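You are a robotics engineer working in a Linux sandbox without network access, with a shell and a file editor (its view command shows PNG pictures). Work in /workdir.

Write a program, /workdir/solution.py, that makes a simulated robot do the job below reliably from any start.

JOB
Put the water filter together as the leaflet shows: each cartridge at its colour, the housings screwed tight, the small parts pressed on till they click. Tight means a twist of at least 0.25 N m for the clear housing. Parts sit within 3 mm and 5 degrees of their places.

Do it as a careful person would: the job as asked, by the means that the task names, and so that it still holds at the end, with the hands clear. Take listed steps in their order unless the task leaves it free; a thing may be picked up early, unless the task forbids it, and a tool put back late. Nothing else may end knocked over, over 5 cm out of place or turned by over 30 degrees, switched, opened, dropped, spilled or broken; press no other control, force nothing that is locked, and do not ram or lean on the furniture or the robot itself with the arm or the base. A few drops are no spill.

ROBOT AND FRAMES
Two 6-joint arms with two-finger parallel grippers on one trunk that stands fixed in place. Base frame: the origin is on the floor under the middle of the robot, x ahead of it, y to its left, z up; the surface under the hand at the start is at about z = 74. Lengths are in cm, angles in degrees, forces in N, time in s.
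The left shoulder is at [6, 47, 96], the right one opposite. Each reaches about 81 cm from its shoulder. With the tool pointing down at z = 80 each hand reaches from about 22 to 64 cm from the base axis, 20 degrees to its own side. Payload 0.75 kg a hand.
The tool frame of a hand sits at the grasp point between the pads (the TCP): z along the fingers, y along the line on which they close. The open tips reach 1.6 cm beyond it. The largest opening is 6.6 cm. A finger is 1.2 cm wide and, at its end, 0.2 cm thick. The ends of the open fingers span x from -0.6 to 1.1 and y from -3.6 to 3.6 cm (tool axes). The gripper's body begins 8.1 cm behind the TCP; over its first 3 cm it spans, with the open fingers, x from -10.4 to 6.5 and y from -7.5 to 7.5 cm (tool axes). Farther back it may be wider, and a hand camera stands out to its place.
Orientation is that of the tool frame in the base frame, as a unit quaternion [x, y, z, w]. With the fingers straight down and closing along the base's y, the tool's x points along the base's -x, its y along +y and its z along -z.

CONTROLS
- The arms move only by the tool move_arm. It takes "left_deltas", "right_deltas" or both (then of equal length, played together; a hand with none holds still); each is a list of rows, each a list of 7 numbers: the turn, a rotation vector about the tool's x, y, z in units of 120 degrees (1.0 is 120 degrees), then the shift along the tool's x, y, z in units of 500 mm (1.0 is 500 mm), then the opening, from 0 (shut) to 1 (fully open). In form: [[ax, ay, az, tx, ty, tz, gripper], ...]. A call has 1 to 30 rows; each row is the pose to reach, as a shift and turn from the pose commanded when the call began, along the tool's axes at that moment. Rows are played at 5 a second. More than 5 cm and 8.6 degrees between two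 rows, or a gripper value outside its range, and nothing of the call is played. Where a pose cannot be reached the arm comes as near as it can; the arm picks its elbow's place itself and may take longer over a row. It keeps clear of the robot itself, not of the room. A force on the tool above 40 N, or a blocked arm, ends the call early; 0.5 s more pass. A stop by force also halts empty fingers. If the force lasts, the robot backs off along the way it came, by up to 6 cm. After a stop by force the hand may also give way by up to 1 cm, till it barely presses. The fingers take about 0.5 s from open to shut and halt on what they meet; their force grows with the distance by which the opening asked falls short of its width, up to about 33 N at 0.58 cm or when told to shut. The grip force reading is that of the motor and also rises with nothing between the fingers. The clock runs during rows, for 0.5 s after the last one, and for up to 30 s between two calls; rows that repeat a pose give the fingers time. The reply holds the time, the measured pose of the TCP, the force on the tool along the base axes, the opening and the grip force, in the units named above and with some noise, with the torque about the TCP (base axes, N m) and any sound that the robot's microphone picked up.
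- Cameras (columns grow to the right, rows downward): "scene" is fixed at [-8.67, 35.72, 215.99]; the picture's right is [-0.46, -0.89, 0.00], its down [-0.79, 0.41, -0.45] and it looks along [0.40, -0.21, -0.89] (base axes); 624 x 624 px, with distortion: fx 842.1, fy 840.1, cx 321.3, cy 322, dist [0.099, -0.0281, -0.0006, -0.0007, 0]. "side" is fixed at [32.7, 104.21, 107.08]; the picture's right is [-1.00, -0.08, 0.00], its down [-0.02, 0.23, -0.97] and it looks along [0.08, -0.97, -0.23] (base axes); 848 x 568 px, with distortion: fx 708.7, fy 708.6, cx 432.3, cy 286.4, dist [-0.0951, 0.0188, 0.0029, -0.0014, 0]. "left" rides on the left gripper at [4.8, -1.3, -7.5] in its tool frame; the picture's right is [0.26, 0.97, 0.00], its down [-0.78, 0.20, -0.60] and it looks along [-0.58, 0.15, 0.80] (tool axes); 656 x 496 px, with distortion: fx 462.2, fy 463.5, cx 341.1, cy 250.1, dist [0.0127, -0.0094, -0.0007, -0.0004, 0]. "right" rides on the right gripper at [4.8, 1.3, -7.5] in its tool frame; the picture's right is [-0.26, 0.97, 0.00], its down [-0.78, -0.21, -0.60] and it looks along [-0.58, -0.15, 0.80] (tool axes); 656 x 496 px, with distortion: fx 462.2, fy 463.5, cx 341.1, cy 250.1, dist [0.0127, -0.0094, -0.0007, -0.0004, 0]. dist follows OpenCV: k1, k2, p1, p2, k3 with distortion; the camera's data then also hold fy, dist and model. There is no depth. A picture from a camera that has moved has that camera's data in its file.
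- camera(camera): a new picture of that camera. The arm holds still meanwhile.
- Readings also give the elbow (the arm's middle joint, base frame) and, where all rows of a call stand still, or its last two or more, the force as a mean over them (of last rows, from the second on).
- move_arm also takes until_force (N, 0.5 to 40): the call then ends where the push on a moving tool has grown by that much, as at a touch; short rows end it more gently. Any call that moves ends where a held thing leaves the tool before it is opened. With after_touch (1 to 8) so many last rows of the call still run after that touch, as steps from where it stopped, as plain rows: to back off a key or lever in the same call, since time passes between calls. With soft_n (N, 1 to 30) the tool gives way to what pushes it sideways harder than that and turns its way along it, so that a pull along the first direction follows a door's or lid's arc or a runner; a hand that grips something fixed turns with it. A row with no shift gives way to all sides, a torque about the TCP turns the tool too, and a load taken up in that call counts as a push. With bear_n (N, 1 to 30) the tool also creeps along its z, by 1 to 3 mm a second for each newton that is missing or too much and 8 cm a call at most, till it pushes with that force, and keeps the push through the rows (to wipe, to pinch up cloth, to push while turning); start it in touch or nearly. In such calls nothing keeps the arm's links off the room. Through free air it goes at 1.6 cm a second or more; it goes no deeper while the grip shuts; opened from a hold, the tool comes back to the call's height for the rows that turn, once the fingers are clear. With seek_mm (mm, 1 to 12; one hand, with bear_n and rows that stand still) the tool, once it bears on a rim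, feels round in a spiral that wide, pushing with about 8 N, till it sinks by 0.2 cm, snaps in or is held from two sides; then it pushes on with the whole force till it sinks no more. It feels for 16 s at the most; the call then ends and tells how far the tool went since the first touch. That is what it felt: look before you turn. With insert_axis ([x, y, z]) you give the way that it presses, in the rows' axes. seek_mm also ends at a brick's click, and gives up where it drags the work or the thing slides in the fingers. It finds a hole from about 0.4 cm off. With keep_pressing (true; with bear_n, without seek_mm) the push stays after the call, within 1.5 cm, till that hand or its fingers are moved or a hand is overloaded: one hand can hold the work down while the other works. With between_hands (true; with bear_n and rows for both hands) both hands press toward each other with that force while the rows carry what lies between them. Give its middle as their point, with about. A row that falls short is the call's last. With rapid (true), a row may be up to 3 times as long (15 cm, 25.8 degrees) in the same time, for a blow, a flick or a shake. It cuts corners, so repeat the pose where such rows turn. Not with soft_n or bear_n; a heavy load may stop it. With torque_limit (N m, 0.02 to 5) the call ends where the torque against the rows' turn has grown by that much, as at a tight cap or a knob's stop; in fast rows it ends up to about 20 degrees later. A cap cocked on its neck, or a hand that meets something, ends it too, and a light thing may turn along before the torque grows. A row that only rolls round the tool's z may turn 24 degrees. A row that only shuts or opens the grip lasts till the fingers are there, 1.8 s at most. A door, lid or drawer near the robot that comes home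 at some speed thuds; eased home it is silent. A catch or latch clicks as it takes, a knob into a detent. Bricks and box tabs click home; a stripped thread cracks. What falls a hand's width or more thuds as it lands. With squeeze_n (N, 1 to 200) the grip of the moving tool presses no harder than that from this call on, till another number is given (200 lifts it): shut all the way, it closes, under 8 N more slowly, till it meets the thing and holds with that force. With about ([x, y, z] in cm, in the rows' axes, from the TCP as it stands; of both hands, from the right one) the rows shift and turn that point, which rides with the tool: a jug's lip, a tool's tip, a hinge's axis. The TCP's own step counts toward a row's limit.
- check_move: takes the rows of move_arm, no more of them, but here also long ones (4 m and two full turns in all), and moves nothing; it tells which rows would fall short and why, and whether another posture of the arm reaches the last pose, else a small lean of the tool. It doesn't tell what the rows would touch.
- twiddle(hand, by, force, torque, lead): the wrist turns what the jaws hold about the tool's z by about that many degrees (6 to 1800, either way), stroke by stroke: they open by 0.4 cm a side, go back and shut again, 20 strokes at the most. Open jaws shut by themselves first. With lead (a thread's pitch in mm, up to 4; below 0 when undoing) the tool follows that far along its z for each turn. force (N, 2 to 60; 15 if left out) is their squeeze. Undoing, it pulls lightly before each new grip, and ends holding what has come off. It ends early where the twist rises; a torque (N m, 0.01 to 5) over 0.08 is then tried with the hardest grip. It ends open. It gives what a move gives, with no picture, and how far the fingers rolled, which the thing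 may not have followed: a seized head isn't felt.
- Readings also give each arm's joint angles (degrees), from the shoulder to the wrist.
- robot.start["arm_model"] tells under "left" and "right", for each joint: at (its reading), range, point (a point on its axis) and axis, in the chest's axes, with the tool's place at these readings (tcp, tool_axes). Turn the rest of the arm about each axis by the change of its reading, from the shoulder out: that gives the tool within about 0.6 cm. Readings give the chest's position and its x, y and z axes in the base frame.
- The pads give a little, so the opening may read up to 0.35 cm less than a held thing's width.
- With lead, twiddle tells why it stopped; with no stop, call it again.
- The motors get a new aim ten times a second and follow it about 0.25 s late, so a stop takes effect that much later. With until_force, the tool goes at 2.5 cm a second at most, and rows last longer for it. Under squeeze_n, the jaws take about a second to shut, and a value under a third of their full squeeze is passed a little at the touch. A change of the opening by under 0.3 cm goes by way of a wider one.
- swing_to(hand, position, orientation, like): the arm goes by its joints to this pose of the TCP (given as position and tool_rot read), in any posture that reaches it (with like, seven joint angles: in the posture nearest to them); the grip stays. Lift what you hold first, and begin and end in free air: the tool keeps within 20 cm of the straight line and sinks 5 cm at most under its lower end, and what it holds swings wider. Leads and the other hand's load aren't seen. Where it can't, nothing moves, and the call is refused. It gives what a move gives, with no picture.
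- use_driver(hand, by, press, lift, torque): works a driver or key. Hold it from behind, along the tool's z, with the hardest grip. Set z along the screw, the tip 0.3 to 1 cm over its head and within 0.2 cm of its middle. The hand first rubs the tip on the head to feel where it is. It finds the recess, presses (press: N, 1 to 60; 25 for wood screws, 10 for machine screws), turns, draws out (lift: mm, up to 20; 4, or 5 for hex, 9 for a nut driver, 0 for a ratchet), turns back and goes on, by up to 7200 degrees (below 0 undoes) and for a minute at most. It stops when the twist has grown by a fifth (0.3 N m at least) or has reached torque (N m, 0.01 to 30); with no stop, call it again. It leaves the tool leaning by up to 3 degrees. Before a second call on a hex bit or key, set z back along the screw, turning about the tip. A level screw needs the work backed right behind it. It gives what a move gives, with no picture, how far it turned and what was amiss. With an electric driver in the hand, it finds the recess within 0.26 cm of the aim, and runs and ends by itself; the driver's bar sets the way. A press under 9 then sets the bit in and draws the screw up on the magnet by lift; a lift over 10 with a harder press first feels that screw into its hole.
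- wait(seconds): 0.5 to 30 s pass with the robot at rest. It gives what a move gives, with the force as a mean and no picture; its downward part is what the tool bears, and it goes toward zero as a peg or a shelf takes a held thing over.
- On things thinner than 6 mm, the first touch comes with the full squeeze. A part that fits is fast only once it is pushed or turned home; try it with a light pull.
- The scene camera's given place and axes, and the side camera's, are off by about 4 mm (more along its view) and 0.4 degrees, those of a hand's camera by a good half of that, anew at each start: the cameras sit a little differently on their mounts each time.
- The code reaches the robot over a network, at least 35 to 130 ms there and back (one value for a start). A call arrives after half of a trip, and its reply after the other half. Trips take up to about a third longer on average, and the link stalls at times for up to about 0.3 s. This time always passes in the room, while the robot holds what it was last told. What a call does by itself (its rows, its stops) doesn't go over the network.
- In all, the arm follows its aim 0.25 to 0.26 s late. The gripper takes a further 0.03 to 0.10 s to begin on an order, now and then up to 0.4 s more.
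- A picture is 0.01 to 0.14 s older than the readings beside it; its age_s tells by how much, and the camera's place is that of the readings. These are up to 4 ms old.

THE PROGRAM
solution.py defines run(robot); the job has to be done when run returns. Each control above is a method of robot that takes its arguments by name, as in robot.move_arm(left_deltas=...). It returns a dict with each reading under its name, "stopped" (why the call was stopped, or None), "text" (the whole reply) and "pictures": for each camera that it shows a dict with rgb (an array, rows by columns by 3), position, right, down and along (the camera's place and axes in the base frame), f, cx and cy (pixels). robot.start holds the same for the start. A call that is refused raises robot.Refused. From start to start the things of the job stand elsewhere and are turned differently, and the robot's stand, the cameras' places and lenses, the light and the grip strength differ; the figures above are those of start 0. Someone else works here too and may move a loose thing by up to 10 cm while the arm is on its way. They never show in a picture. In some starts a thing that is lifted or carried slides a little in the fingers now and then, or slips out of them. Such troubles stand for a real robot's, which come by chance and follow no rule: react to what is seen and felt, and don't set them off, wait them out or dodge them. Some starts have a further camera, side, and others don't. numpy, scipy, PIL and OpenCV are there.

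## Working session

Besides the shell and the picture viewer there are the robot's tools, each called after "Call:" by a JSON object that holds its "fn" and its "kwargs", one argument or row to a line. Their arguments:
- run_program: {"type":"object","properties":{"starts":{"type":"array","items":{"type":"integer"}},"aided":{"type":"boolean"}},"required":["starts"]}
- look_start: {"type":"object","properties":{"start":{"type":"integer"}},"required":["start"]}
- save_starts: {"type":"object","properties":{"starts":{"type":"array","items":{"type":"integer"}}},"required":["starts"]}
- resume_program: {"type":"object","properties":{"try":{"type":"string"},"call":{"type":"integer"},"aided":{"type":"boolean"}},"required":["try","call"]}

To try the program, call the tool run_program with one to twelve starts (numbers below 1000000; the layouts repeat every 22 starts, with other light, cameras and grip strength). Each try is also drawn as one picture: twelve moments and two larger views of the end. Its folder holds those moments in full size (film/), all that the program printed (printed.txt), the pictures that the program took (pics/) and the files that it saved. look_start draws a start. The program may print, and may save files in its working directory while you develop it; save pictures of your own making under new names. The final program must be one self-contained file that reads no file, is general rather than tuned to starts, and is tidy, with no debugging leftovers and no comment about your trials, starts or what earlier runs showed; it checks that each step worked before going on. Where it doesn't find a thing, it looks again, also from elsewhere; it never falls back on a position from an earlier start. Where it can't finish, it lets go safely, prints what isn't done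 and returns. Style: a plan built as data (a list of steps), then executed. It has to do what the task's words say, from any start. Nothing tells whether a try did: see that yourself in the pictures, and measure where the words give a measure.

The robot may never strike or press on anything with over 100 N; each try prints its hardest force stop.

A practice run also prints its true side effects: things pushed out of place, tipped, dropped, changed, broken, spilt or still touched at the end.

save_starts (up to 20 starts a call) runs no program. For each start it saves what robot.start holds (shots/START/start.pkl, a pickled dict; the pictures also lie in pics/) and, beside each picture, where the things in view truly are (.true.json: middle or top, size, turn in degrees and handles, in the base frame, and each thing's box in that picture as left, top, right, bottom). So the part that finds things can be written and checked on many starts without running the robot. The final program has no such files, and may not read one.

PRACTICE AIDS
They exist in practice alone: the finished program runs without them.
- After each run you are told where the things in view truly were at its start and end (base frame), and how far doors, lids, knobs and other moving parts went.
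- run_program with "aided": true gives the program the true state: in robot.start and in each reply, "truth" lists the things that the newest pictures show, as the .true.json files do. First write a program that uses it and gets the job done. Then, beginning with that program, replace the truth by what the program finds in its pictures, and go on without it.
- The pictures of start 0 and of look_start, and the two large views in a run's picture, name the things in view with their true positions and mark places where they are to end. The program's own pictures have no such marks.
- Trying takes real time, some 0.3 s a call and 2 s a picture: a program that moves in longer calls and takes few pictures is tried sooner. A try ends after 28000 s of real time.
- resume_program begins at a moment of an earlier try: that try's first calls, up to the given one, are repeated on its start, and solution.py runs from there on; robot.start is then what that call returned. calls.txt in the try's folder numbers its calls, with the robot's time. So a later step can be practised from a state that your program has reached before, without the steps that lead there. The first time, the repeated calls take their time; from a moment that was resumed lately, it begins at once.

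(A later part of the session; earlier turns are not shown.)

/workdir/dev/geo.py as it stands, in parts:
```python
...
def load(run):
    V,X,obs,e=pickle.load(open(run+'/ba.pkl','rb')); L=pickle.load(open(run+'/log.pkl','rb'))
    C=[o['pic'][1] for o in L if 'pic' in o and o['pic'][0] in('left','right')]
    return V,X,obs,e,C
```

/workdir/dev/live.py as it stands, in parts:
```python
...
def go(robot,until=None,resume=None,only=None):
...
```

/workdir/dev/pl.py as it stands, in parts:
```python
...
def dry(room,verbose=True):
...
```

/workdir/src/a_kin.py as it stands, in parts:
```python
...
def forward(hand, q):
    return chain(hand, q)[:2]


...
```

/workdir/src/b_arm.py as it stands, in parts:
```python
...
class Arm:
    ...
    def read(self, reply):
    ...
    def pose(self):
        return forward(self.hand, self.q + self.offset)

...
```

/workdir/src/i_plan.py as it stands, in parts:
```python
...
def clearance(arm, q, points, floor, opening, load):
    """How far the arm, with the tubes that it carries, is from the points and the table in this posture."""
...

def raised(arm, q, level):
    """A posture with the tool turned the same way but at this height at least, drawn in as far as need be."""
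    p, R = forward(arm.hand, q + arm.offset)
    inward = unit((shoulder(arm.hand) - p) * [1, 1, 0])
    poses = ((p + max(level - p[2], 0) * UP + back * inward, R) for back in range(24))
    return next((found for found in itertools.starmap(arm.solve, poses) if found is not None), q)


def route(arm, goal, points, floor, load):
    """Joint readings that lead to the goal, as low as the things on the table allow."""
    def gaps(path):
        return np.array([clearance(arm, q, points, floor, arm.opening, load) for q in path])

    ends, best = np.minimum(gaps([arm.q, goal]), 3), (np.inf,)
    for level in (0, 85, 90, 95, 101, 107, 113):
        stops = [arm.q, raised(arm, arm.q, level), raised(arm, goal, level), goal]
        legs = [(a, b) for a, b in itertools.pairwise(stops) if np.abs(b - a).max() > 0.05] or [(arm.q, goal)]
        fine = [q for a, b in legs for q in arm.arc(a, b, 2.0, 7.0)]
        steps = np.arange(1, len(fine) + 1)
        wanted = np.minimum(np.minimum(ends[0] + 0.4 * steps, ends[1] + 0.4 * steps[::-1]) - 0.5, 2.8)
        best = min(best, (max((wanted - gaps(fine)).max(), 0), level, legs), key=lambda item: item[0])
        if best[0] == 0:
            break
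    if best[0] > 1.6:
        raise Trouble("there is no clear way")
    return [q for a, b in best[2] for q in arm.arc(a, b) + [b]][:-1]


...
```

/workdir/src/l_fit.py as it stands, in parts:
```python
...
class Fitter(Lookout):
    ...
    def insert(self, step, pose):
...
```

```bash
        moved = [thing for thing in moved if thing not in self.doubted]
        self.doubted += moved
        for part in self.room.loose():
            if part in moved:
                part.pose = None
        if moved:
            raise Trouble("something has been moved")

    def observe(self, tubes, others, count):
        """Pictures of the tubes from one or two sides."""
        views, mount = [], self.cameras[self.arm].mount
        self.arm.grip = 1.0
        for q in viewpoints(self.arm, mount, skin(tubes), self.room, others, count):
            self.travel(q)
            if self.arm.opening < FULL_OPENING - 0.2:
                self.arm.set_grip(FULL_OPENING)
            views.append(self.look())
        return views

    def inspect(self, kind, seat):
        """Looks at a seat from two sides and measures the base anew; gives the pictures."""
        room = self.room
        tubes = placed(SHAPES[kind], within(room.base, seat))
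        views = self.observe(tubes, room.tubes(), 2)
        for wide in (0.5, 2.0):
            base, share = fit_base(room.filter_shape(), [room.base], views, room.loose_tubes(), wide, 0.1)
            note('base', base[0] - room.base[0], bearing(base[1][:, 0]) - bearing(room.base[1][:, 0]), share)
            if share > 0.3:
                room.base, self.measured_by = base, self.arm
                return views
        raise Trouble("the base is not where it was")

    def locate(self, part, views, wide):
        """Measures a loose part anew; the last of the views must show it too."""
        others, (p, R) = self.room.tubes([part]), part.pose
        lies = R[2, 2] < 0.9
        yaws = np.arange(-3, 4) * 5 * wide if lies or part.kind in POINTED else [0]
        pose = best_near(part, [(p, rot_z(yaw) @ R) for yaw in yaws], views, others, wide)[1]
        spread = [0.3, 0.3, 0.04 + 0.1 * (len(views) > 1), *[0.01 + 3 * (R[2, 2] < 0.999)] * 2, 0.01 + len(yaws) - 1]
        pose, share = fit_shape(part.shape, pose, views, others, spread, (8, 5, 3, 2))
        score = best_near(part, [pose], views[-1:], others, 0.15)[0]
        note('locate', part.name, pose[0] - p, turn_of(pose[1] @ R.T), share, score, shown(part, pose, views[-1], others))
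        shot(views[-1], [placed(part.shape, pose)], 'locate')
        if share < 0.15 or score < 0.1 and shown(part, pose, views[-1], others) > 0.2:
            part.pose, part.missed_at = None, np.vstack([part.missed_at, middle(part.shape, (p, R)) + grid((2, 0.8), (2, 0.8), (0, 1))])
            raise Trouble(f"the {part.name} is not where it was")
        part.pose = pose
E
cat > src/l_fit.py <<'E'


# ---------------------------------------------------------------- handling parts

# The offsets at which a part is offered to its seat, one after the other.
PECKS = [np.zeros(3)] + [radius * heading(137.5 * k) for k, radius in enumerate(np.linspace(0.08, 0.3, 13))]
# A seal goes over its socket far side first: how far ahead, how high and how much it leans.
SEAL_PATH = ((0.3, 2.0, 7), (0.3, 1.3, 7), (0.1, 1.03, 7), (-0.08, 0.78, 7), (0, 0.38, 4), (0, 0.03, 0))
TIGHT = 0.3  # N m


class Fitter(Lookout):
    """Takes parts, carries them and fits them."""

    def __init__(self, robot):
        super().__init__(robot)
        self.journey = None

    def look_in_hand(self):
        """Measures how the part lies in the fingers."""
        view, part, (p, R), pad = self.look(), self.part, self.held, self.journey.hold.pad
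        if self.arm.opening < self.journey.hold.width - 0.7:
            raise Trouble(f"the {part.name} has left the hand")
        shifts, found = grid((0.9, 0.15), (0, 1), (0.9, 0.15)), []
        for pitch in range(-30, 31, 3):
            pose = pad + rot_y(pitch) @ (p - pad), rot_y(pitch) @ R
            scores = part_scores(part, within(view.tool, pose), [view], NOTHING, shifts @ view.tool[1].T, 0.12)
            found.append((scores.max(), (pose[0] + shifts[scores.argmax()], pose[1])))
        found.sort(key=lambda item: -item[0])

        def fit(pose, tilt):
            spread = [0.1, 0.1, 0.1, tilt, tilt, 3 if part.kind in POINTED else 0.01]
            change, share = fit_shape(part.shape, (np.zeros(3), np.eye(3)), [view], NOTHING, spread, (7, 4, 3, 2),
                                      [within(view.tool, pose)])
            return within(pose, change), share

        steady = fit(self.held, 0.01)
        slid = max((fit(pose, 2) for _, pose in found[:3]), key=lambda result: result[1])
        self.held, share = slid if slid[1] > 1.15 * steady[1] + 0.02 else steady
        note('in hand', steady[0][0] - p, round(steady[1], 2), 'free', slid[0][0] - p, turn_of(slid[0][1] @ R.T), round(slid[1], 2), 'SLID' * (share > steady[1]))
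        shot(view, [placed(placed(part.shape, self.held), view.tool)], 'held')

    def pick(self, journey):
        """Looks at the part and takes it, unless it lies otherwise than the journey supposed."""
        part, hold, arm, before = journey.part, journey.hold, journey.arm, journey.part.pose
        note('pick', part.name, part.pose[0], arm.hand, hold.height, hold.tilt, SPINS[journey.spin], journey.cost, journey.straight)
        if journey.cost == np.inf:
            raise Trouble(f"no hand can bring the {part.name} there")
        self.use(arm)
        if journey.straight and self.measured_by is not arm:
            self.inspect(part.kind, self.room.seat(journey.step))
        views = self.observe(placed(part.shape, part.pose), self.room.tubes([part]),
                             1 + (part.kind in POINTED or part.pose[1][2, 2] < 0.9))
        self.locate(part, views, 1.5)
        self.watch()
        if norm(part.pose[0] - before[0]) > 1.2 or norm(turn_of(part.pose[1] @ before[1].T)) > 9:
            return
        arm.set_grip(hold.opening(TO_PICK))
        self.travel(self.reach(journey.grasp(4)))
        self.locate(part, views + [self.look()], 0.5)
        self.glide(journey.grasp(3))
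        self.glide(journey.grasp(), 0.7)
        arm.settle(*journey.grasp(), 0.15, 0.12, 2)
        note('at grasp', *arm.error(*journey.grasp()), arm.force)
        arm.set_grip(0, squeeze_n=200)
        note('closed', arm.opening, hold.width, *arm.error(*journey.grasp()))
        if not -0.55 < arm.opening - hold.width < 0.3:
            raise Trouble(f"the fingers did not close well on the {part.name}")
        p, R = relative(arm.pose, part.pose)
        self.journey, self.part, part.pose = journey, part, None
        self.held = p - [0, (p + hold.height * R[:, 2])[1], 0], R
        self.glide((arm.pose[0] + journey.rise * UP, arm.pose[1]), 1.0)
        self.look_in_hand()

    def over(self, pose, height, offset=0.0):
        """The tool's pose that holds the part this far above a pose."""
        return tool_for((pose[0] + height * UP + offset, pose[1]), self.held)

    def height_over(self, pose):
        return within(self.arm.pose, self.held)[0][2] - pose[0][2]

    def back_off(self, opening):
        """Opens the fingers and draws them back."""
        self.arm.relax()
        self.arm.set_grip(opening)
        self.part, (p, R) = None, self.arm.pose
        self.glide((p - 4 * R[:, 2], R), 1.0)

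    def set_down(self, pose):
        self.travel(self.reach(self.over(pose, LIFT)))
        self.watch()
        self.look_in_hand()
        self.glide(self.over(pose, 0.6), 1.0)
        self.glide(self.over(pose, 0), 0.25)
        self.arm.press(self.reach(self.over(pose, 0)), 1.5)
        note('set down', within(self.arm.pose, self.held)[0] - pose[0], self.arm.force)
        self.room.put(self.part, (np.r_[within(self.arm.pose, self.held)[0][:2], pose[0][2]], pose[1]))
        self.back_off(self.journey.hold.opening(TO_LEAVE))

    def offer_seal(self, pose, offset):
        ahead = unit(self.over(pose, 0)[1][:, 2] * [1, 1, 0] - self.over(pose, 0)[1][:, 0] * [1, 1, 0])
        path = [self.over((pose[0] + forth * ahead, rot_vec(lean * np.cross(UP, ahead)) @ pose[1]), height, offset)
                for forth, height, lean in SEAL_PATH]
        self.glide(path[0], 0.5)
        self.arm.settle(*path[0], 0.05, 0.15)
        for tool in path[1:]:
            self.glide(tool, 0.2)
        self.look_in_hand()
        p, R = within(self.arm.pose, self.held)
        note('seal at', p - pose[0], R[:, 2], self.arm.force)
        return p[2] - pose[0][2] + SHAPES["seal"][0, 6] * norm(R[:2, 2]) < 0.8

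    def offer(self, pose, offset):
        """Lowers the part on to its seat, this far off its middle; tells if it went home."""
        kind, arm = self.part.kind, self.arm
        lip = SEATS[kind].lip - SEATS[kind].leave
        self.glide(self.over(pose, lip + 0.6, offset), 0.5)
        arm.settle(*self.over(pose, lip + 0.6, offset), 0.05, 0.15)
        self.glide(self.over(pose, lip - 0.75, offset), 0.25)
        note('offer', offset, within(arm.pose, self.held)[0] - pose[0], lip, arm.force)
        if self.height_over(pose) > lip - 0.3:
            return False
        if lip > 2:
            self.glide(self.over(pose, 0.8, offset), 0.8)
            arm.settle(*self.over(pose, 0.8, offset), 0.07, 0.2, 2)
        self.glide(self.over(pose, 0, offset), 0.25)
        arm.heard = ""
        for force in (5, 9, 13, 18, 24) if kind in POSTS else (2,) if kind == "housing" else (6,):
            arm.press(self.reach(self.over(pose, 0, offset)), force)
            note('press', force, within(arm.pose, self.held)[0] - pose[0], arm.force, arm.heard)
            if "snap" in arm.heard:
                return True
        return kind not in POSTS and self.height_over(pose) < 0.35

    def insert(self, step, pose):
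        part, rise = self.part, rise_from(step.kind)
        higher = self.over(pose, rise + 1)
        self.travel(self.reach(higher if self.arm.solve(*higher) is not None else self.over(pose, rise)))
        self.watch()
        for count, offset in enumerate(PECKS):
            if count % 3 == 0 or step.kind == "seal":
                self.glide(self.over(pose, rise), 0.7)
                self.look_in_hand()
            if (self.offer_seal if step.kind == "seal" else self.offer)(pose, offset):
                part.step, part.seat = step, self.room.seat(step)
                self.back_off(self.journey.hold.opening(TO_LEAVE))
                return
            self.arm.relax()
        raise Trouble(f"the {part.name} does not go on")

    def measure_seated(self, part):
        """The pose on the base in which the hand's camera shows a part that has been put on its seat."""
        room, (p, R), seat = self.room, part.seat, SEATS[part.kind]
        views = self.inspect(part.kind, part.seat, part)
        others = room.tubes([part])
        heights_ = np.arange(seat.end, min(seat.lip, seat.leave + 1.5) + 0.2, 0.3)
        guesses = [(np.r_[p[:2], z], R) for z in heights_]
        if part.kind == "seal":
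            guesses += [(np.r_[p[:2], 0.7], rot_vec(14 * heading(way))) for way in range(0, 360, 45)]
        spread = [0.15, 0.15, 0.2, *[3 if part.kind == "seal" else 0.01 if part.kind in POSTS else 0.6] * 2,
                  5 if part.kind in POINTED else 0.01]
        fits = [fit_shape(part.shape, within(room.base, guess), views, others, spread, (7, 4, 3, 2))
                for guess in guesses]
        pose, share = max(fits, key=lambda fit: fit[1])
        score = best_near(part, [pose], views, others, 0.15)[0]
        note('seated', part.name, relative(room.base, pose)[0] - [*part.step.at, seat.end], turn_of(relative(room.base, pose)[1] @ R.T), share, score)
        [shot(view, [placed(part.shape, pose)], 'seated') for view in views]
        if share < 0.15 or score < 0.1:
            part.seat = None
            raise Trouble(f"the {part.name} is not on its seat")
        return relative(room.base, pose)

    def check(self, part):
        """Makes sure that the part is where it is to end; if not, it counts as loose again."""
        p, R = self.room.seat(part.step)
        aim = p + (SEATS[part.kind].end - SEATS[part.kind].leave) * UP, R
        found = self.measure_seated(part)
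        if norm(found[0] - aim[0]) > 0.28 or norm(turn_of(found[1] @ R.T)) > 4.5:
            part.seat, part.pose = None, within(self.room.base, found)
            raise Trouble(f"the {part.name} sits amiss")
        part.seat = found if part.kind == "cartridge" else aim

    def turn(self, part, force):
        """Turns a housing by strokes, for about a turn; tells if it came tight."""
        centre = within(self.room.base, part.seat)[0]
        arm, hold, first, last = turning_range(self.arms, self.room, (centre, np.eye(3)), self.room.points())
        self.use(arm)
        if self.measured_by is not arm:
            self.inspect(part.kind, part.seat, part)
        centre = within(self.room.base, (np.r_[part.step.at, part.seat[0][2]], np.eye(3)))[0] + hold.height * UP

        def tool(azimuth, back=0.0):
            R = tool_rot(azimuth, hold.tilt)
            return centre - R @ (hold.pad + [0, 0, back]), R

        def azimuth():
            return first + wrap(bearing(arm.pose[1][:, 1]) - 90 - first)

        def sweep(end, push=0, **options):
            marks = np.linspace(azimuth(), end, 2 + int(abs(end - azimuth()) / 6))[1:]
            return arm.follow([self.reach(tool(mark)) for mark in marks], 1, -push * UP, **options)

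        def centred():
            p, R = arm.pose
            return centre + 0.6 * R[:, 1] * [1, 1, 0] * (R[:, 1] @ (p + R @ hold.pad - centre))

        self.travel(self.reach(tool(first, 4)))
        self.glide(tool(first), 0.7)
        turned = stops = 0
        while True:
            arm.set_grip(0, squeeze_n=200)
            if abs(arm.opening - hold.width) > 0.55:
                raise Trouble("the fingers did not close well on the housing")
            centre = centred()
            if stops == 2:
                sweep(first - 12, 2)
                note('firm', first - azimuth(), arm.torque)
                break
            free = sweep(last, force, torque_limit=TIGHT)
            stroke = first - azimuth()
            note('stroke', free, round(stroke), arm.pose[0] + arm.pose[1] @ hold.pad - centre, centre, arm.force, arm.torque, arm.opening)
            stops = 0 if free else stops + 1 if stroke < 18 else 1
            turned += max(stroke, 15)
            centre = centred() - THREAD_PITCH * stroke / 360 * UP
            if turned > 380 and not stops:
                break
            arm.relax()
            arm.set_grip(FULL_OPENING)
            sweep(first)
        self.back_off(FULL_OPENING)
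        return stops == 2

    def tighten(self, part):
        seat = SEATS[part.kind]
        for _ in range(6):
            before = part.seat[0][2]
            tight = self.turn(part, 5 if before > seat.leave - 0.15 else 2)
            found = self.measure_seated(part)
            part.seat = np.r_[part.step.at, found[0][2]], np.eye(3)
            if tight and found[0][2] < seat.end + 0.15:
                return
            if found[0][2] > seat.leave - 0.12:
                part.seat, part.pose = None, within(self.room.base, found)
                raise Trouble("the housing has not caught its thread")
        raise Trouble("the housing does not come tight")

    def carry(self, step=None):
        """Takes the held part to its next stop."""
        pose, final = self.journey.next_stop(self.held, step is not None)
        if final:
            self.insert(step, pose)
        else:
            self.set_down(pose)

    def fit(self, step):
        """Carries out a step of the plan, from wherever it has got to."""
        for _ in range(12):
            fitted = [part for part in self.room.parts if part.seat and part.step == step]
            if fitted:
                return (self.tighten if step.kind == "housing" else self.check)(fitted[0])
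            if self.part:
                self.carry(step)
                continue
            parts = [part for part in self.room.loose() if (part.kind, part.colour) == (step.kind, step.colour)]
            if not parts:
                self.look_round()
                raise Trouble(f"the {step.colour} {step.kind} had to be sought")
            amiss = [part for part in parts if beyond_base(self.room.base, part.pose[0]) < 0]
            self.pick(choose_journey(self.arms, self.room, amiss or parts, step))
        raise Trouble("the part does not get to its seat")

    def draw_base_near(self):
        """Pulls the base toward the arms if a seat is out of their reach."""
        far = too_far(self.room.base).max() > 1.5
        for _ in range(8):
            pull = far and too_far(self.room.base).max() > 0.5 and choose_pull(self.arms, self.room)
            note('too far', too_far(self.room.base), pull and (pull[0].hand, pull[1][0], pull[2]))
            if not pull:
                return
            arm, (p, R), shift, poses = pull
            blocking = [part for part in self.room.loose() if self.blocks(part, pull)]
            if blocking and not self.part:
                self.pick(Journey(self.arms, self.room, blocking[0]))
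            if blocking or self.part:
                if self.part:
                    self.carry()
                continue
            self.use(arm)
            self.travel(self.reach((p - 4 * R[:, 2], R)))
            self.watch()
            self.glide((p, R), 0.7)
            arm.set_grip(0, squeeze_n=200)
            for lead in np.arange(0.5, norm(shift) + 4, 0.7):
                along = p + lead * unit(shift)
                arm.follow([self.reach((along, R))], 1, 15 * unit(shift))
                done = (arm.pose[0] - p) @ unit(shift)
                note('pull', lead, arm.pose[0] - p, arm.force, arm.opening)
                if done > norm(shift) - 0.2 or arm.opening < 4:
                    break
            self.room.base = poses[int(np.clip(round(2 * done), 0, len(poses) - 1))]
            self.back_off(FULL_OPENING)
            self.inspect("socket", (np.r_[SOCKETS[1], 0], np.eye(3)))

    def blocks(self, part, pull):
        """Whether a loose part is in the way of a pull on the base."""
        arm, (p, R), shift, poses = pull
        points = shell(placed(part.shape, part.pose))
        postures = [arm.solve(at, R) for at in (p - 4 * R[:, 2], p, p + shift)]
        return (min(beyond_base(pose, points).min() for pose in poses[1:]) < min(1, beyond_base(poses[0], points).min())
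                or any(clearance(arm, q, points, 0, FULL_OPENING, NOTHING) < 1 for q in postures if q is not None))

    def recover(self):
        """Gets the hand clear after a trouble and looks at the table anew."""
        arm, (p, R) = self.arm, self.arm.pose
        if self.part and arm.opening < self.journey.hold.width - 0.7:
            self.part = None
        arm.relax()
        if not self.part:
            arm.set_grip(max(arm.grip * FULL_OPENING, arm.opening + TO_LEAVE))
        away = rise_from(self.part.kind) * UP if self.part else -4 * R[:, 2]
        arm.follow(arm.line((p, R), (p + away, R), 1.0) or [arm.q])
        self.look_again()
E
cat > src/m_job.py <<'E'


# ---------------------------------------------------------------- the job

def make_plan(room, colours):
    """The leaflet's steps in its order; within a step the sockets that are hardest to reach come first."""
    sockets = sorted(SOCKETS, key=lambda at: -reach_to(room.base[0] + room.base[1] @ [*at, 0]))
    return ([Step("seal", "red", at, 0) for at in sockets]
            + [Step("cartridge", colours[SOCKETS.index(at)], at, 0) for at in sockets]
            + [Step("end cap", "blue", at, 0) for at in sockets]
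            + [Step("housing", "clear", at, 0) for at in sockets]
            + [Step("drain cap", "yellow", POSTS["drain cap"], 0), Step("elbow", "green", POSTS["elbow"], 180),
               Step("knob", "black", POSTS["knob"], 0), Step("spout", "chrome", POSTS["spout"], 0)])


def shut_in(arms, room, plan):
    """The steps whose posts no hand could reach once the parts before them are on."""
    points, found = room.points(room.loose()), []
    for step in plan:
        if step.kind in POSTS and seat_stands(arms, room, step, points).min() == np.inf:
            found.append(step)
        points = np.vstack([points, shell(placed(SHAPES[step.kind], within(room.base, room.seat(step))))])
    return found


def persist(fitter, action, tries=8):
    """Runs an action, and again after each trouble."""
    fitter.doubted = []
    for attempt in range(tries):
        try:
            if attempt and fitter.room:
                fitter.recover()
            return action()
        except (Trouble, fitter.robot.Refused) as trouble:
            print(f"Trying again: {trouble}.")
            note('TROUBLE', trouble)
    raise Trouble("it failed too often")


def run(robot):
    fitter, plan = Fitter(robot), []
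    try:
        colours = persist(fitter, fitter.survey, 3)
        persist(fitter, fitter.draw_base_near)
        plan = make_plan(fitter.room, colours)
        early = shut_in(fitter.arms, fitter.room, plan)
        for step in early:
            print(f"The {step.kind} goes on early: the housings will shut its post in.")
        plan = early + [step for step in plan if step not in early]
        while plan:
            persist(fitter, functools.partial(fitter.fit, plan[0]))
            plan.pop(0)
        persist(fitter, fitter.park)
    except Trouble as trouble:
        print(f"Giving up: {trouble}. Not done:", ", ".join(f"{step.colour} {step.kind}" for step in plan) or "all")
E
python - <<'E'
def sub(f,a,b,n=1):
    s=open(f).read(); assert a in s,(f,a); open(f,'w').write(s.replace(a,b,n))
f='/workdir/src/h_room.py'
sub(f,'''    def filter_shape(self):
        """The base with the parts fitted so far, in its own frame."""
        return np.vstack([BASE_SHAPE] + [placed(part.shape, part.seat) for part in self.parts if part.seat])
''','''    def put(self, part, pose):
        """Notes where a loose part is; what was taken for something tall at that spot was the part itself."""
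        part.pose = pose
        self.fixed = self.fixed[cKDTree(shell(placed(part.shape, pose))[:, :2]).query(self.fixed[:, :2])[0] > 0.7]

    def filter_shape(self, without=()):
        """The base with the parts fitted so far, in its own frame."""
        return np.vstack([BASE_SHAPE] + [placed(part.shape, part.seat)
                                         for part in self.parts if part.seat and part not in without])
''')
sub(f,'placed(self.filter_shape(), self.base), self.loose_tubes(without)','placed(self.filter_shape(without), self.base), self.loose_tubes(without)')
sub(f,'''    def overlaps(self, part, pose):''','''    def gone(self, view, covers):
        """The loose parts whose colour the view does not show where they should be."""
        shifts, found = grid((0.6, 0.3), (0.6, 0.3), (0, 1)), []
        for part in self.loose():
            others = np.vstack([covers, self.tubes([part])])
            if shown(part, part.pose, view, others) > 0.6:
                score = colour_scores(view, placed(part.shape, part.pose), others, shifts, COLOURS[part.colour]).max()
                note('    weak', part.name, score) if score < 0.55 else 0
                found += [part] * bool(score < 0.3)
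        return found

    def base_has_moved(self, view, covers):
        """Whether the view shows the table where the rim of the base should be."""
        rim = grid((16.5, 0.75), (6, 0.75), (0, 1))
        rim = self.base[0] + rim[(np.abs(rim[:, :2]) > [16.4, 5.9]).any(1)] @ self.base[1].T
        rim = rim[visible(view, rim, np.vstack([covers, self.tubes()]))]
        return int((view.likeness(COLOURS["wood"], view.project(rim)) > 0.5).sum()) > 8 if len(rim) else False

    def overlaps(self, part, pose):''')
f='/workdir/src/k_work.py'
sub(f,'''    def inspect(self, kind, seat):
        """Looks at a seat from two sides and measures the base anew; gives the pictures."""
        room = self.room
        tubes = placed(SHAPES[kind], within(room.base, seat))
        views = self.observe(tubes, room.tubes(), 2)
        for wide in (0.5, 2.0):
            base, share = fit_base(room.filter_shape(), [room.base], views, room.loose_tubes(), wide, 0.1)
''','''    def inspect(self, kind, seat, *unsure):
        """Looks at a seat from two sides and measures the base anew, by all but the unsure parts on it."""
        room = self.room
        tubes = placed(SHAPES[kind], within(room.base, seat))
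        views = self.observe(tubes, room.tubes(unsure), 2)
        others = np.vstack([room.loose_tubes()] + [tubes] * len(unsure))
        for wide in (0.5, 2.0):
            base, share = fit_base(room.filter_shape(unsure), [room.base], views, others, wide, 0.1)
''')
E
cat > dev/all.py <<'E'
# development only: loads the source parts into this module
import glob as _g, pickle, time, sys, json, types, os
_SRC=os.environ.get('SRC','/workdir/src')
def note(*a): pass
def shot(*a): pass
for _f in sorted(_g.glob(_SRC+'/*.py')): exec(compile(open(_f).read(),_f,'exec'))
np.set_printoptions(precision=2,suppress=True,linewidth=220)
def bright(v,g=.75): return np.clip((v.rgb/np.asarray(v.white))**g*235,0,255).astype(np.uint8)[...,::-1].copy()
E
cat > dev/live.py <<'E'
# development only: logging, pictures and checkpoints round the real program
import all as A
from all import *
from hook import *
import hook,traceback,resource
ST=dict(robot=None,n=0)
def fmt(x):
    if isinstance(x,(float,np.floating)): return f'{x:.2f}'
    if isinstance(x,np.ndarray): return '['+' '.join(fmt(v) for v in x)+']'
    if isinstance(x,(tuple,list)): return '('+' '.join(fmt(v) for v in x)+')'
    return str(x)
def note(*a): say(f"{ST['robot'].n:4d}",*map(fmt,a))
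def shot(v,Ts,name=''):
    im=bright(v); n=ST['robot'].n
    for T in Ts:
        for p in v.project(outline(v,T,np.vstack(Ts),6)[0]): cv2.circle(im,tuple((p*8).round().astype(int)),6,(255,0,255),-1,cv2.LINE_AA,3)
    cv2.imwrite(f'v{v.call:04d}_{name}.jpg',im[::-1,::-1])
A.note,A.shot=note,shot
_look=Lookout.look
def look(s):
    v=_look(s); v.call=s.robot.n
    d={k:x for k,x in v.__dict__.items() if k not in('clear','rgb')}; d['png']=cv2.imencode('.png',v.rgb)[1]; d['held']=s.held; d['part']=s.part and s.part.name; d['hand']=s.arm.hand
    pickle.dump(d,open(f'w{v.call:04d}.pkl','wb')); return v
Lookout.look=look
_persist=A.persist
def persist(f,action,tries=8):
    step=getattr(action,'args',[None])[0]
    if f.room: checkpoint(f.robot,(f,ST.get('plan')),f'{step and tuple(step)} mem={resource.getrusage(0).ru_maxrss//1000} cpu={time.process_time():.0f}')
    if step and ST.get('until') and ST['until'](step): raise SystemError('stop here')
    if step and f.robot.truth and ST.get('truth'): pass
    return _persist(f,action,tries)
A.persist=persist
_mp=A.shut_in
def shut_in(arms,room,plan):
    e=_mp(arms,room,plan); ST['plan']=e+[s for s in plan if s not in e]; note('early',[s.kind for s in e]); return e
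A.shut_in=shut_in
def go(robot,until=None,resume=None,only=None):
    robot=ST['robot']=Spy(robot); ST['until']=until
    try:
        if resume:
            f,plan=restore(robot,*resume); ST['plan']=plan
            if plan is None:
                persist(f,f.draw_base_near); plan=make_plan(f.room,('white','black','orange')); shut_in(f.arms,f.room,plan); plan=ST['plan']
            for step in plan:
                if any(p.seat and p.step==step for p in f.room.parts) or only and not only(step): continue
                persist(f,functools.partial(f.fit,step))
            persist(f,f.park)
        else: A.run(robot)
    except BaseException as e: say(traceback.format_exc() if not isinstance(e,SystemError) else 'stopped'); print('ended by',repr(e))
    say(f'== end t={robot.t} real={time.time()-T0:.0f}')
E
cat > dev/pl.py <<'E'
import sys; sys.path.insert(0,'/workdir/dev')
from all import *
import all as A
ARMS=[Arm.__new__(Arm) for h in HANDS]
for a,h in zip(ARMS,HANDS): a.hand=h; a.offset=np.zeros(6); a.opening=6.6; a.q=inverse(h,*parked(h))
def mount(h):
    s=-1 if h=='left' else 1; R=np.array([[-.26*s,.97,0],[-.78,-.21*s,-.6],[-.58,-.15*s,.8]]).T; u,_,vt=np.linalg.svd(R); return np.array([4.8,1.3*s,-7.5]),u@vt
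def dry(room,verbose=True):
    for _ in range(5):
        far=too_far(room.base)
        if far.max()<=(1.5 if _==0 else .5): break
        pull=choose_pull(ARMS,room); print('  far',far,pull and (pull[0].hand,pull[2],[p.name for p in room.loose() if Fitter.blocks(None,p,pull)]))
        if not pull: break
        room.base=pull[3][-1]
    plan=make_plan(room,('white','black','orange')); e=shut_in(ARMS,room,plan); plan=e+[s for s in plan if s not in e]; o=''
    for step in plan:
        t0=time.time(); o+=f' | {step.kind[:4]}'
        for hop in range(8):
            j=choose_journey(ARMS,room,[p for p in room.loose() if (p.kind,p.colour)==(step.kind,step.colour)],step); p=j.part
            o+=f" {'' if j.step else 'ASIDE:'+p.kind}{j.arm.hand[0].upper()}{j.hold.tilt}:{j.cost:.0f}"
            if j.cost==np.inf: break
            a=j.arm
            try:
                V=viewpoints(a,mount(a.hand),skin(placed(p.shape,p.pose)),room,room.tubes([p]),1)
                a.q=V[0]; route(a,a.solve(*j.grasp(4)),room.points(),room.floor,NOTHING)
                g=j.grasp(); held=relative(g,p.pose); p.pose=None; a.q=a.solve(g[0]+UP*j.rise,g[1])
                pose,final=j.next_stop(held,True)
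                t=tool_for((pose[0]+UP*(rise_from(p.kind) if final else LIFT),pose[1]),held)
                route(a,a.solve(*t),room.points(),room.floor,placed(p.shape,held))
                if final:
                    p.step,p.seat=step,room.seat(step); t=tool_for(pose,held); a.q=a.solve(t[0]-4*t[1][:,2],t[1])
                    V=viewpoints(a,mount(a.hand),skin(placed(p.shape,pose)),room,room.tubes([p]),2); route(a,V[0],room.points(),room.floor,NOTHING)
                    if p.kind=='housing':
                        r=turning_range(ARMS,room,(pose[0],np.eye(3)),room.points()); o+=f' turn {r[0].hand[0]}{r[1].tilt}/{r[2]-r[3]}'; p.seat=(p.seat[0]-UP,p.seat[1])
                    break
                p.pose=pose
            except Trouble as t: o+=f' !{t}'; p.step,p.seat,p.pose=step,room.seat(step),None; break
        if time.time()-t0>12: o+=f' ({time.time()-t0:.0f}s)'
    print(o,flush=True)
if __name__=='__main__':
    for s in sys.argv[1:]:
        room=pickle.load(open(f'/tmp/room_{s}.pkl','rb')); t0=time.time(); print(s)
        for p in room.parts: p.step=None
        room.fixed=np.vstack([room.fixed,PLATFORM]); dry(room); print('  ',round(time.time()-t0))
E
cd dev; export OMP_NUM_THREADS=1 OPENBLAS_NUM_THREADS=1; (timeout 560 python pl.py 4 0 2 > /tmp/a.txt 2>&1 &  timeout 560 python pl.py 9 11 1 > /tmp/b.txt 2>&1; wait); cat /tmp/a.txt /tmp/b.txt
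```

```text
4
 | seal L34:0 | seal L26:0 | seal L34:0 | cart L34:0 | cart L26:0 | cart L26:0 | end  L34:0 | end  L26:0 | end  L26:0 | hous L41:0 turn l41/80 | hous R26:5 L26:0 turn l26/90 | hous R26:5 L26:0 turn l26/90 | drai L26:0 | elbo R26:5 L26:0 | knob R26:0 | spou R41:3 !there is no clear way
   38
0
  far [0.  0.  1.7 0.  0.  0.  0. ] ('right', array([-1.54, -1.28,  0.  ]), [])
 | seal L48:2 | seal L26:0 | seal L26:0 | cart L41:1 | cart L26:0 | cart L26:0 | end  R34:0 | end  L26:0 | end  L26:0 | hous R41:0 turn r41/60 | hous L34:0 turn l41/90 | hous R26:5 L26:0 turn l26/90 | drai R26:0 | elbo L18:0 | knob R10:2 | spou R34:4
   31
2
 | drai L34:0 | seal L55:5 | seal L26:0 | seal L26:0 | cart L41:0 | cart L26:0 | cart L26:0 | end  R34:0 | end  L26:0 | end  L26:0 | hous R34:0 turn r41/80 | hous R55:3 turn l34/80 | hous R26:5 L26:0 turn l26/90 | elbo R18:10 R55:5 | knob R34:5 L26:0 | spou L18:3
   35
9
  far [6.39 1.59 0.   0.   0.   0.   0.  ] ('right', array([-4.23, -2.66,  0.  ]), ['blue end cap', 'black knob'])
  far [1.1 0.  0.  0.  0.  0.  0. ] ('right', array([-0.85, -0.53,  0.  ]), ['blue end cap', 'black knob'])
 | seal L26:5 R41:0 | seal L26:5 R26:0 | seal L34:6 R26:0 | cart R34:0 | cart L26:5 R26:0 | cart L34:5 R26:0 | end  R34:0 | end  R26:0 | end  R18:0 | hous R41:0 turn r41/60 | hous R34:0 turn r34/90 | hous R26:0 turn r26/90 | drai R26:0 | elbo R26:5 L34:0 | knob R26:2 | spou R34:3
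   34
11
  far [0.   0.   0.66 0.   0.   2.26 0.  ] ('left', array([-1.73,  1.  ,  0.  ]), ['black cartridge', 'yellow drain cap'])
 | seal L34:0 | seal L26:0 | seal L26:0 | cart L34:0 | cart L26:0 | cart L26:0 | end  L34:0 | end  L26:0 | end  L26:0 | hous R26:5 L41:0 turn l41/80 | hous R26:5 L34:0 turn l34/90 | hous R26:5 L26:0 turn l26/90 | drai L26:3 | elbo L26:0 | knob L26:0 | spou L48:3
   29
1
 | seal L34:0 | seal L26:5 R26:0 | seal L26:0 | cart L34:0 | cart L48:8 R26:0 | cart L26:0 | end  L34:0 | end  R26:0 | end  L26:0 | hous L41:0 turn l41/60 | hous R34:0 turn r41/90 | hous R41:5 L26:0 turn l26/90 | drai R26:0 | elbo L34:2 | knob R26:0 | spou R41:3
   31
```

```bash
cd /workdir/dev; export OMP_NUM_THREADS=1 OPENBLAS_NUM_THREADS=1; cat > /tmp/d.py <<'E'
import sys; sys.path.insert(0,'/workdir/dev')
from pl import *
import pl
_r=A.route
def route(arm,goal,points,floor,load):
    try: return _r(arm,goal,points,floor,load)
    except Trouble:
        print('from',*arm.pose[:1],arm.q,'to',forward(arm.hand,goal)[0],goal,len(load),[clearance(arm,q,points,floor,arm.opening,load) for q in (arm.q,goal)])
        for level in (0,90,101,113):
            stops=[arm.q,raised(arm,arm.q,level),raised(arm,goal,level),goal]
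            print(level,[np.array([clearance(arm,q,points,floor,arm.opening,load) for q in arm.arc(a,b,2,7)]).round(1) for a,b in itertools.pairwise(stops)])
        raise
pl.route=route
room=pickle.load(open(f'/tmp/room_4.pkl','rb'))
for p in room.parts: p.step=None
dry(room)
E
python /tmp/d.py
```

```text
from [ 27.51 -18.6   94.53] [ 52.86   3.36 108.3   -0.    68.34   2.86] to [ 32.75 -10.74  86.84] [ 70.24  30.97  92.86 -43.02  71.13 120.25] 0 [np.float64(9.0), np.float64(2.3697495489156117)]
0 [array([9.]), array([5.9, 5.4, 4.9, 4.5, 3.8, 3.3, 2.8, 2.1, 1.3, 0.5, 0. , 0.5, 1.3, 2.4]), array([2.4])]
90 [array([9.]), array([6. , 5.7, 5.3, 4.7, 4. , 3.4, 2.9, 2.4, 2.1, 1.8, 1.3, 0.7, 0.8, 1.2]), array([1.8, 2.4])]
101 [array([9., 9., 9., 9.]), array([9., 9., 9., 9., 9., 9., 9., 9., 9., 9., 9., 9., 9., 9.]), array([9. , 9. , 9. , 3.3, 1.9, 1.1, 1.7, 2.4])]
113 [array([9., 9., 9., 9., 9., 9., 9., 9., 9., 9.]), array([9., 9., 9., 9., 9., 9., 9., 9., 9., 9., 9., 9., 9.]), array([9. , 9. , 9. , 9. , 9. , 9. , 9. , 9. , 9. , 3.7, 2.2, 1.1, 1.7, 2.4])]
 | seal L34:0 | seal L26:0 | seal L34:0 | cart L34:0 | cart L26:0 | cart L26:0 | end  L34:0 | end  L26:0 | end  L26:0 | hous L41:0 turn l41/80 | hous R26:5 L26:0 turn l26/90 | hous R26:5 L26:0 turn l26/90 | drai L26:0 | elbo R26:5 L26:0 | knob R26:0 | spou R41:3 !there is no clear way
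```

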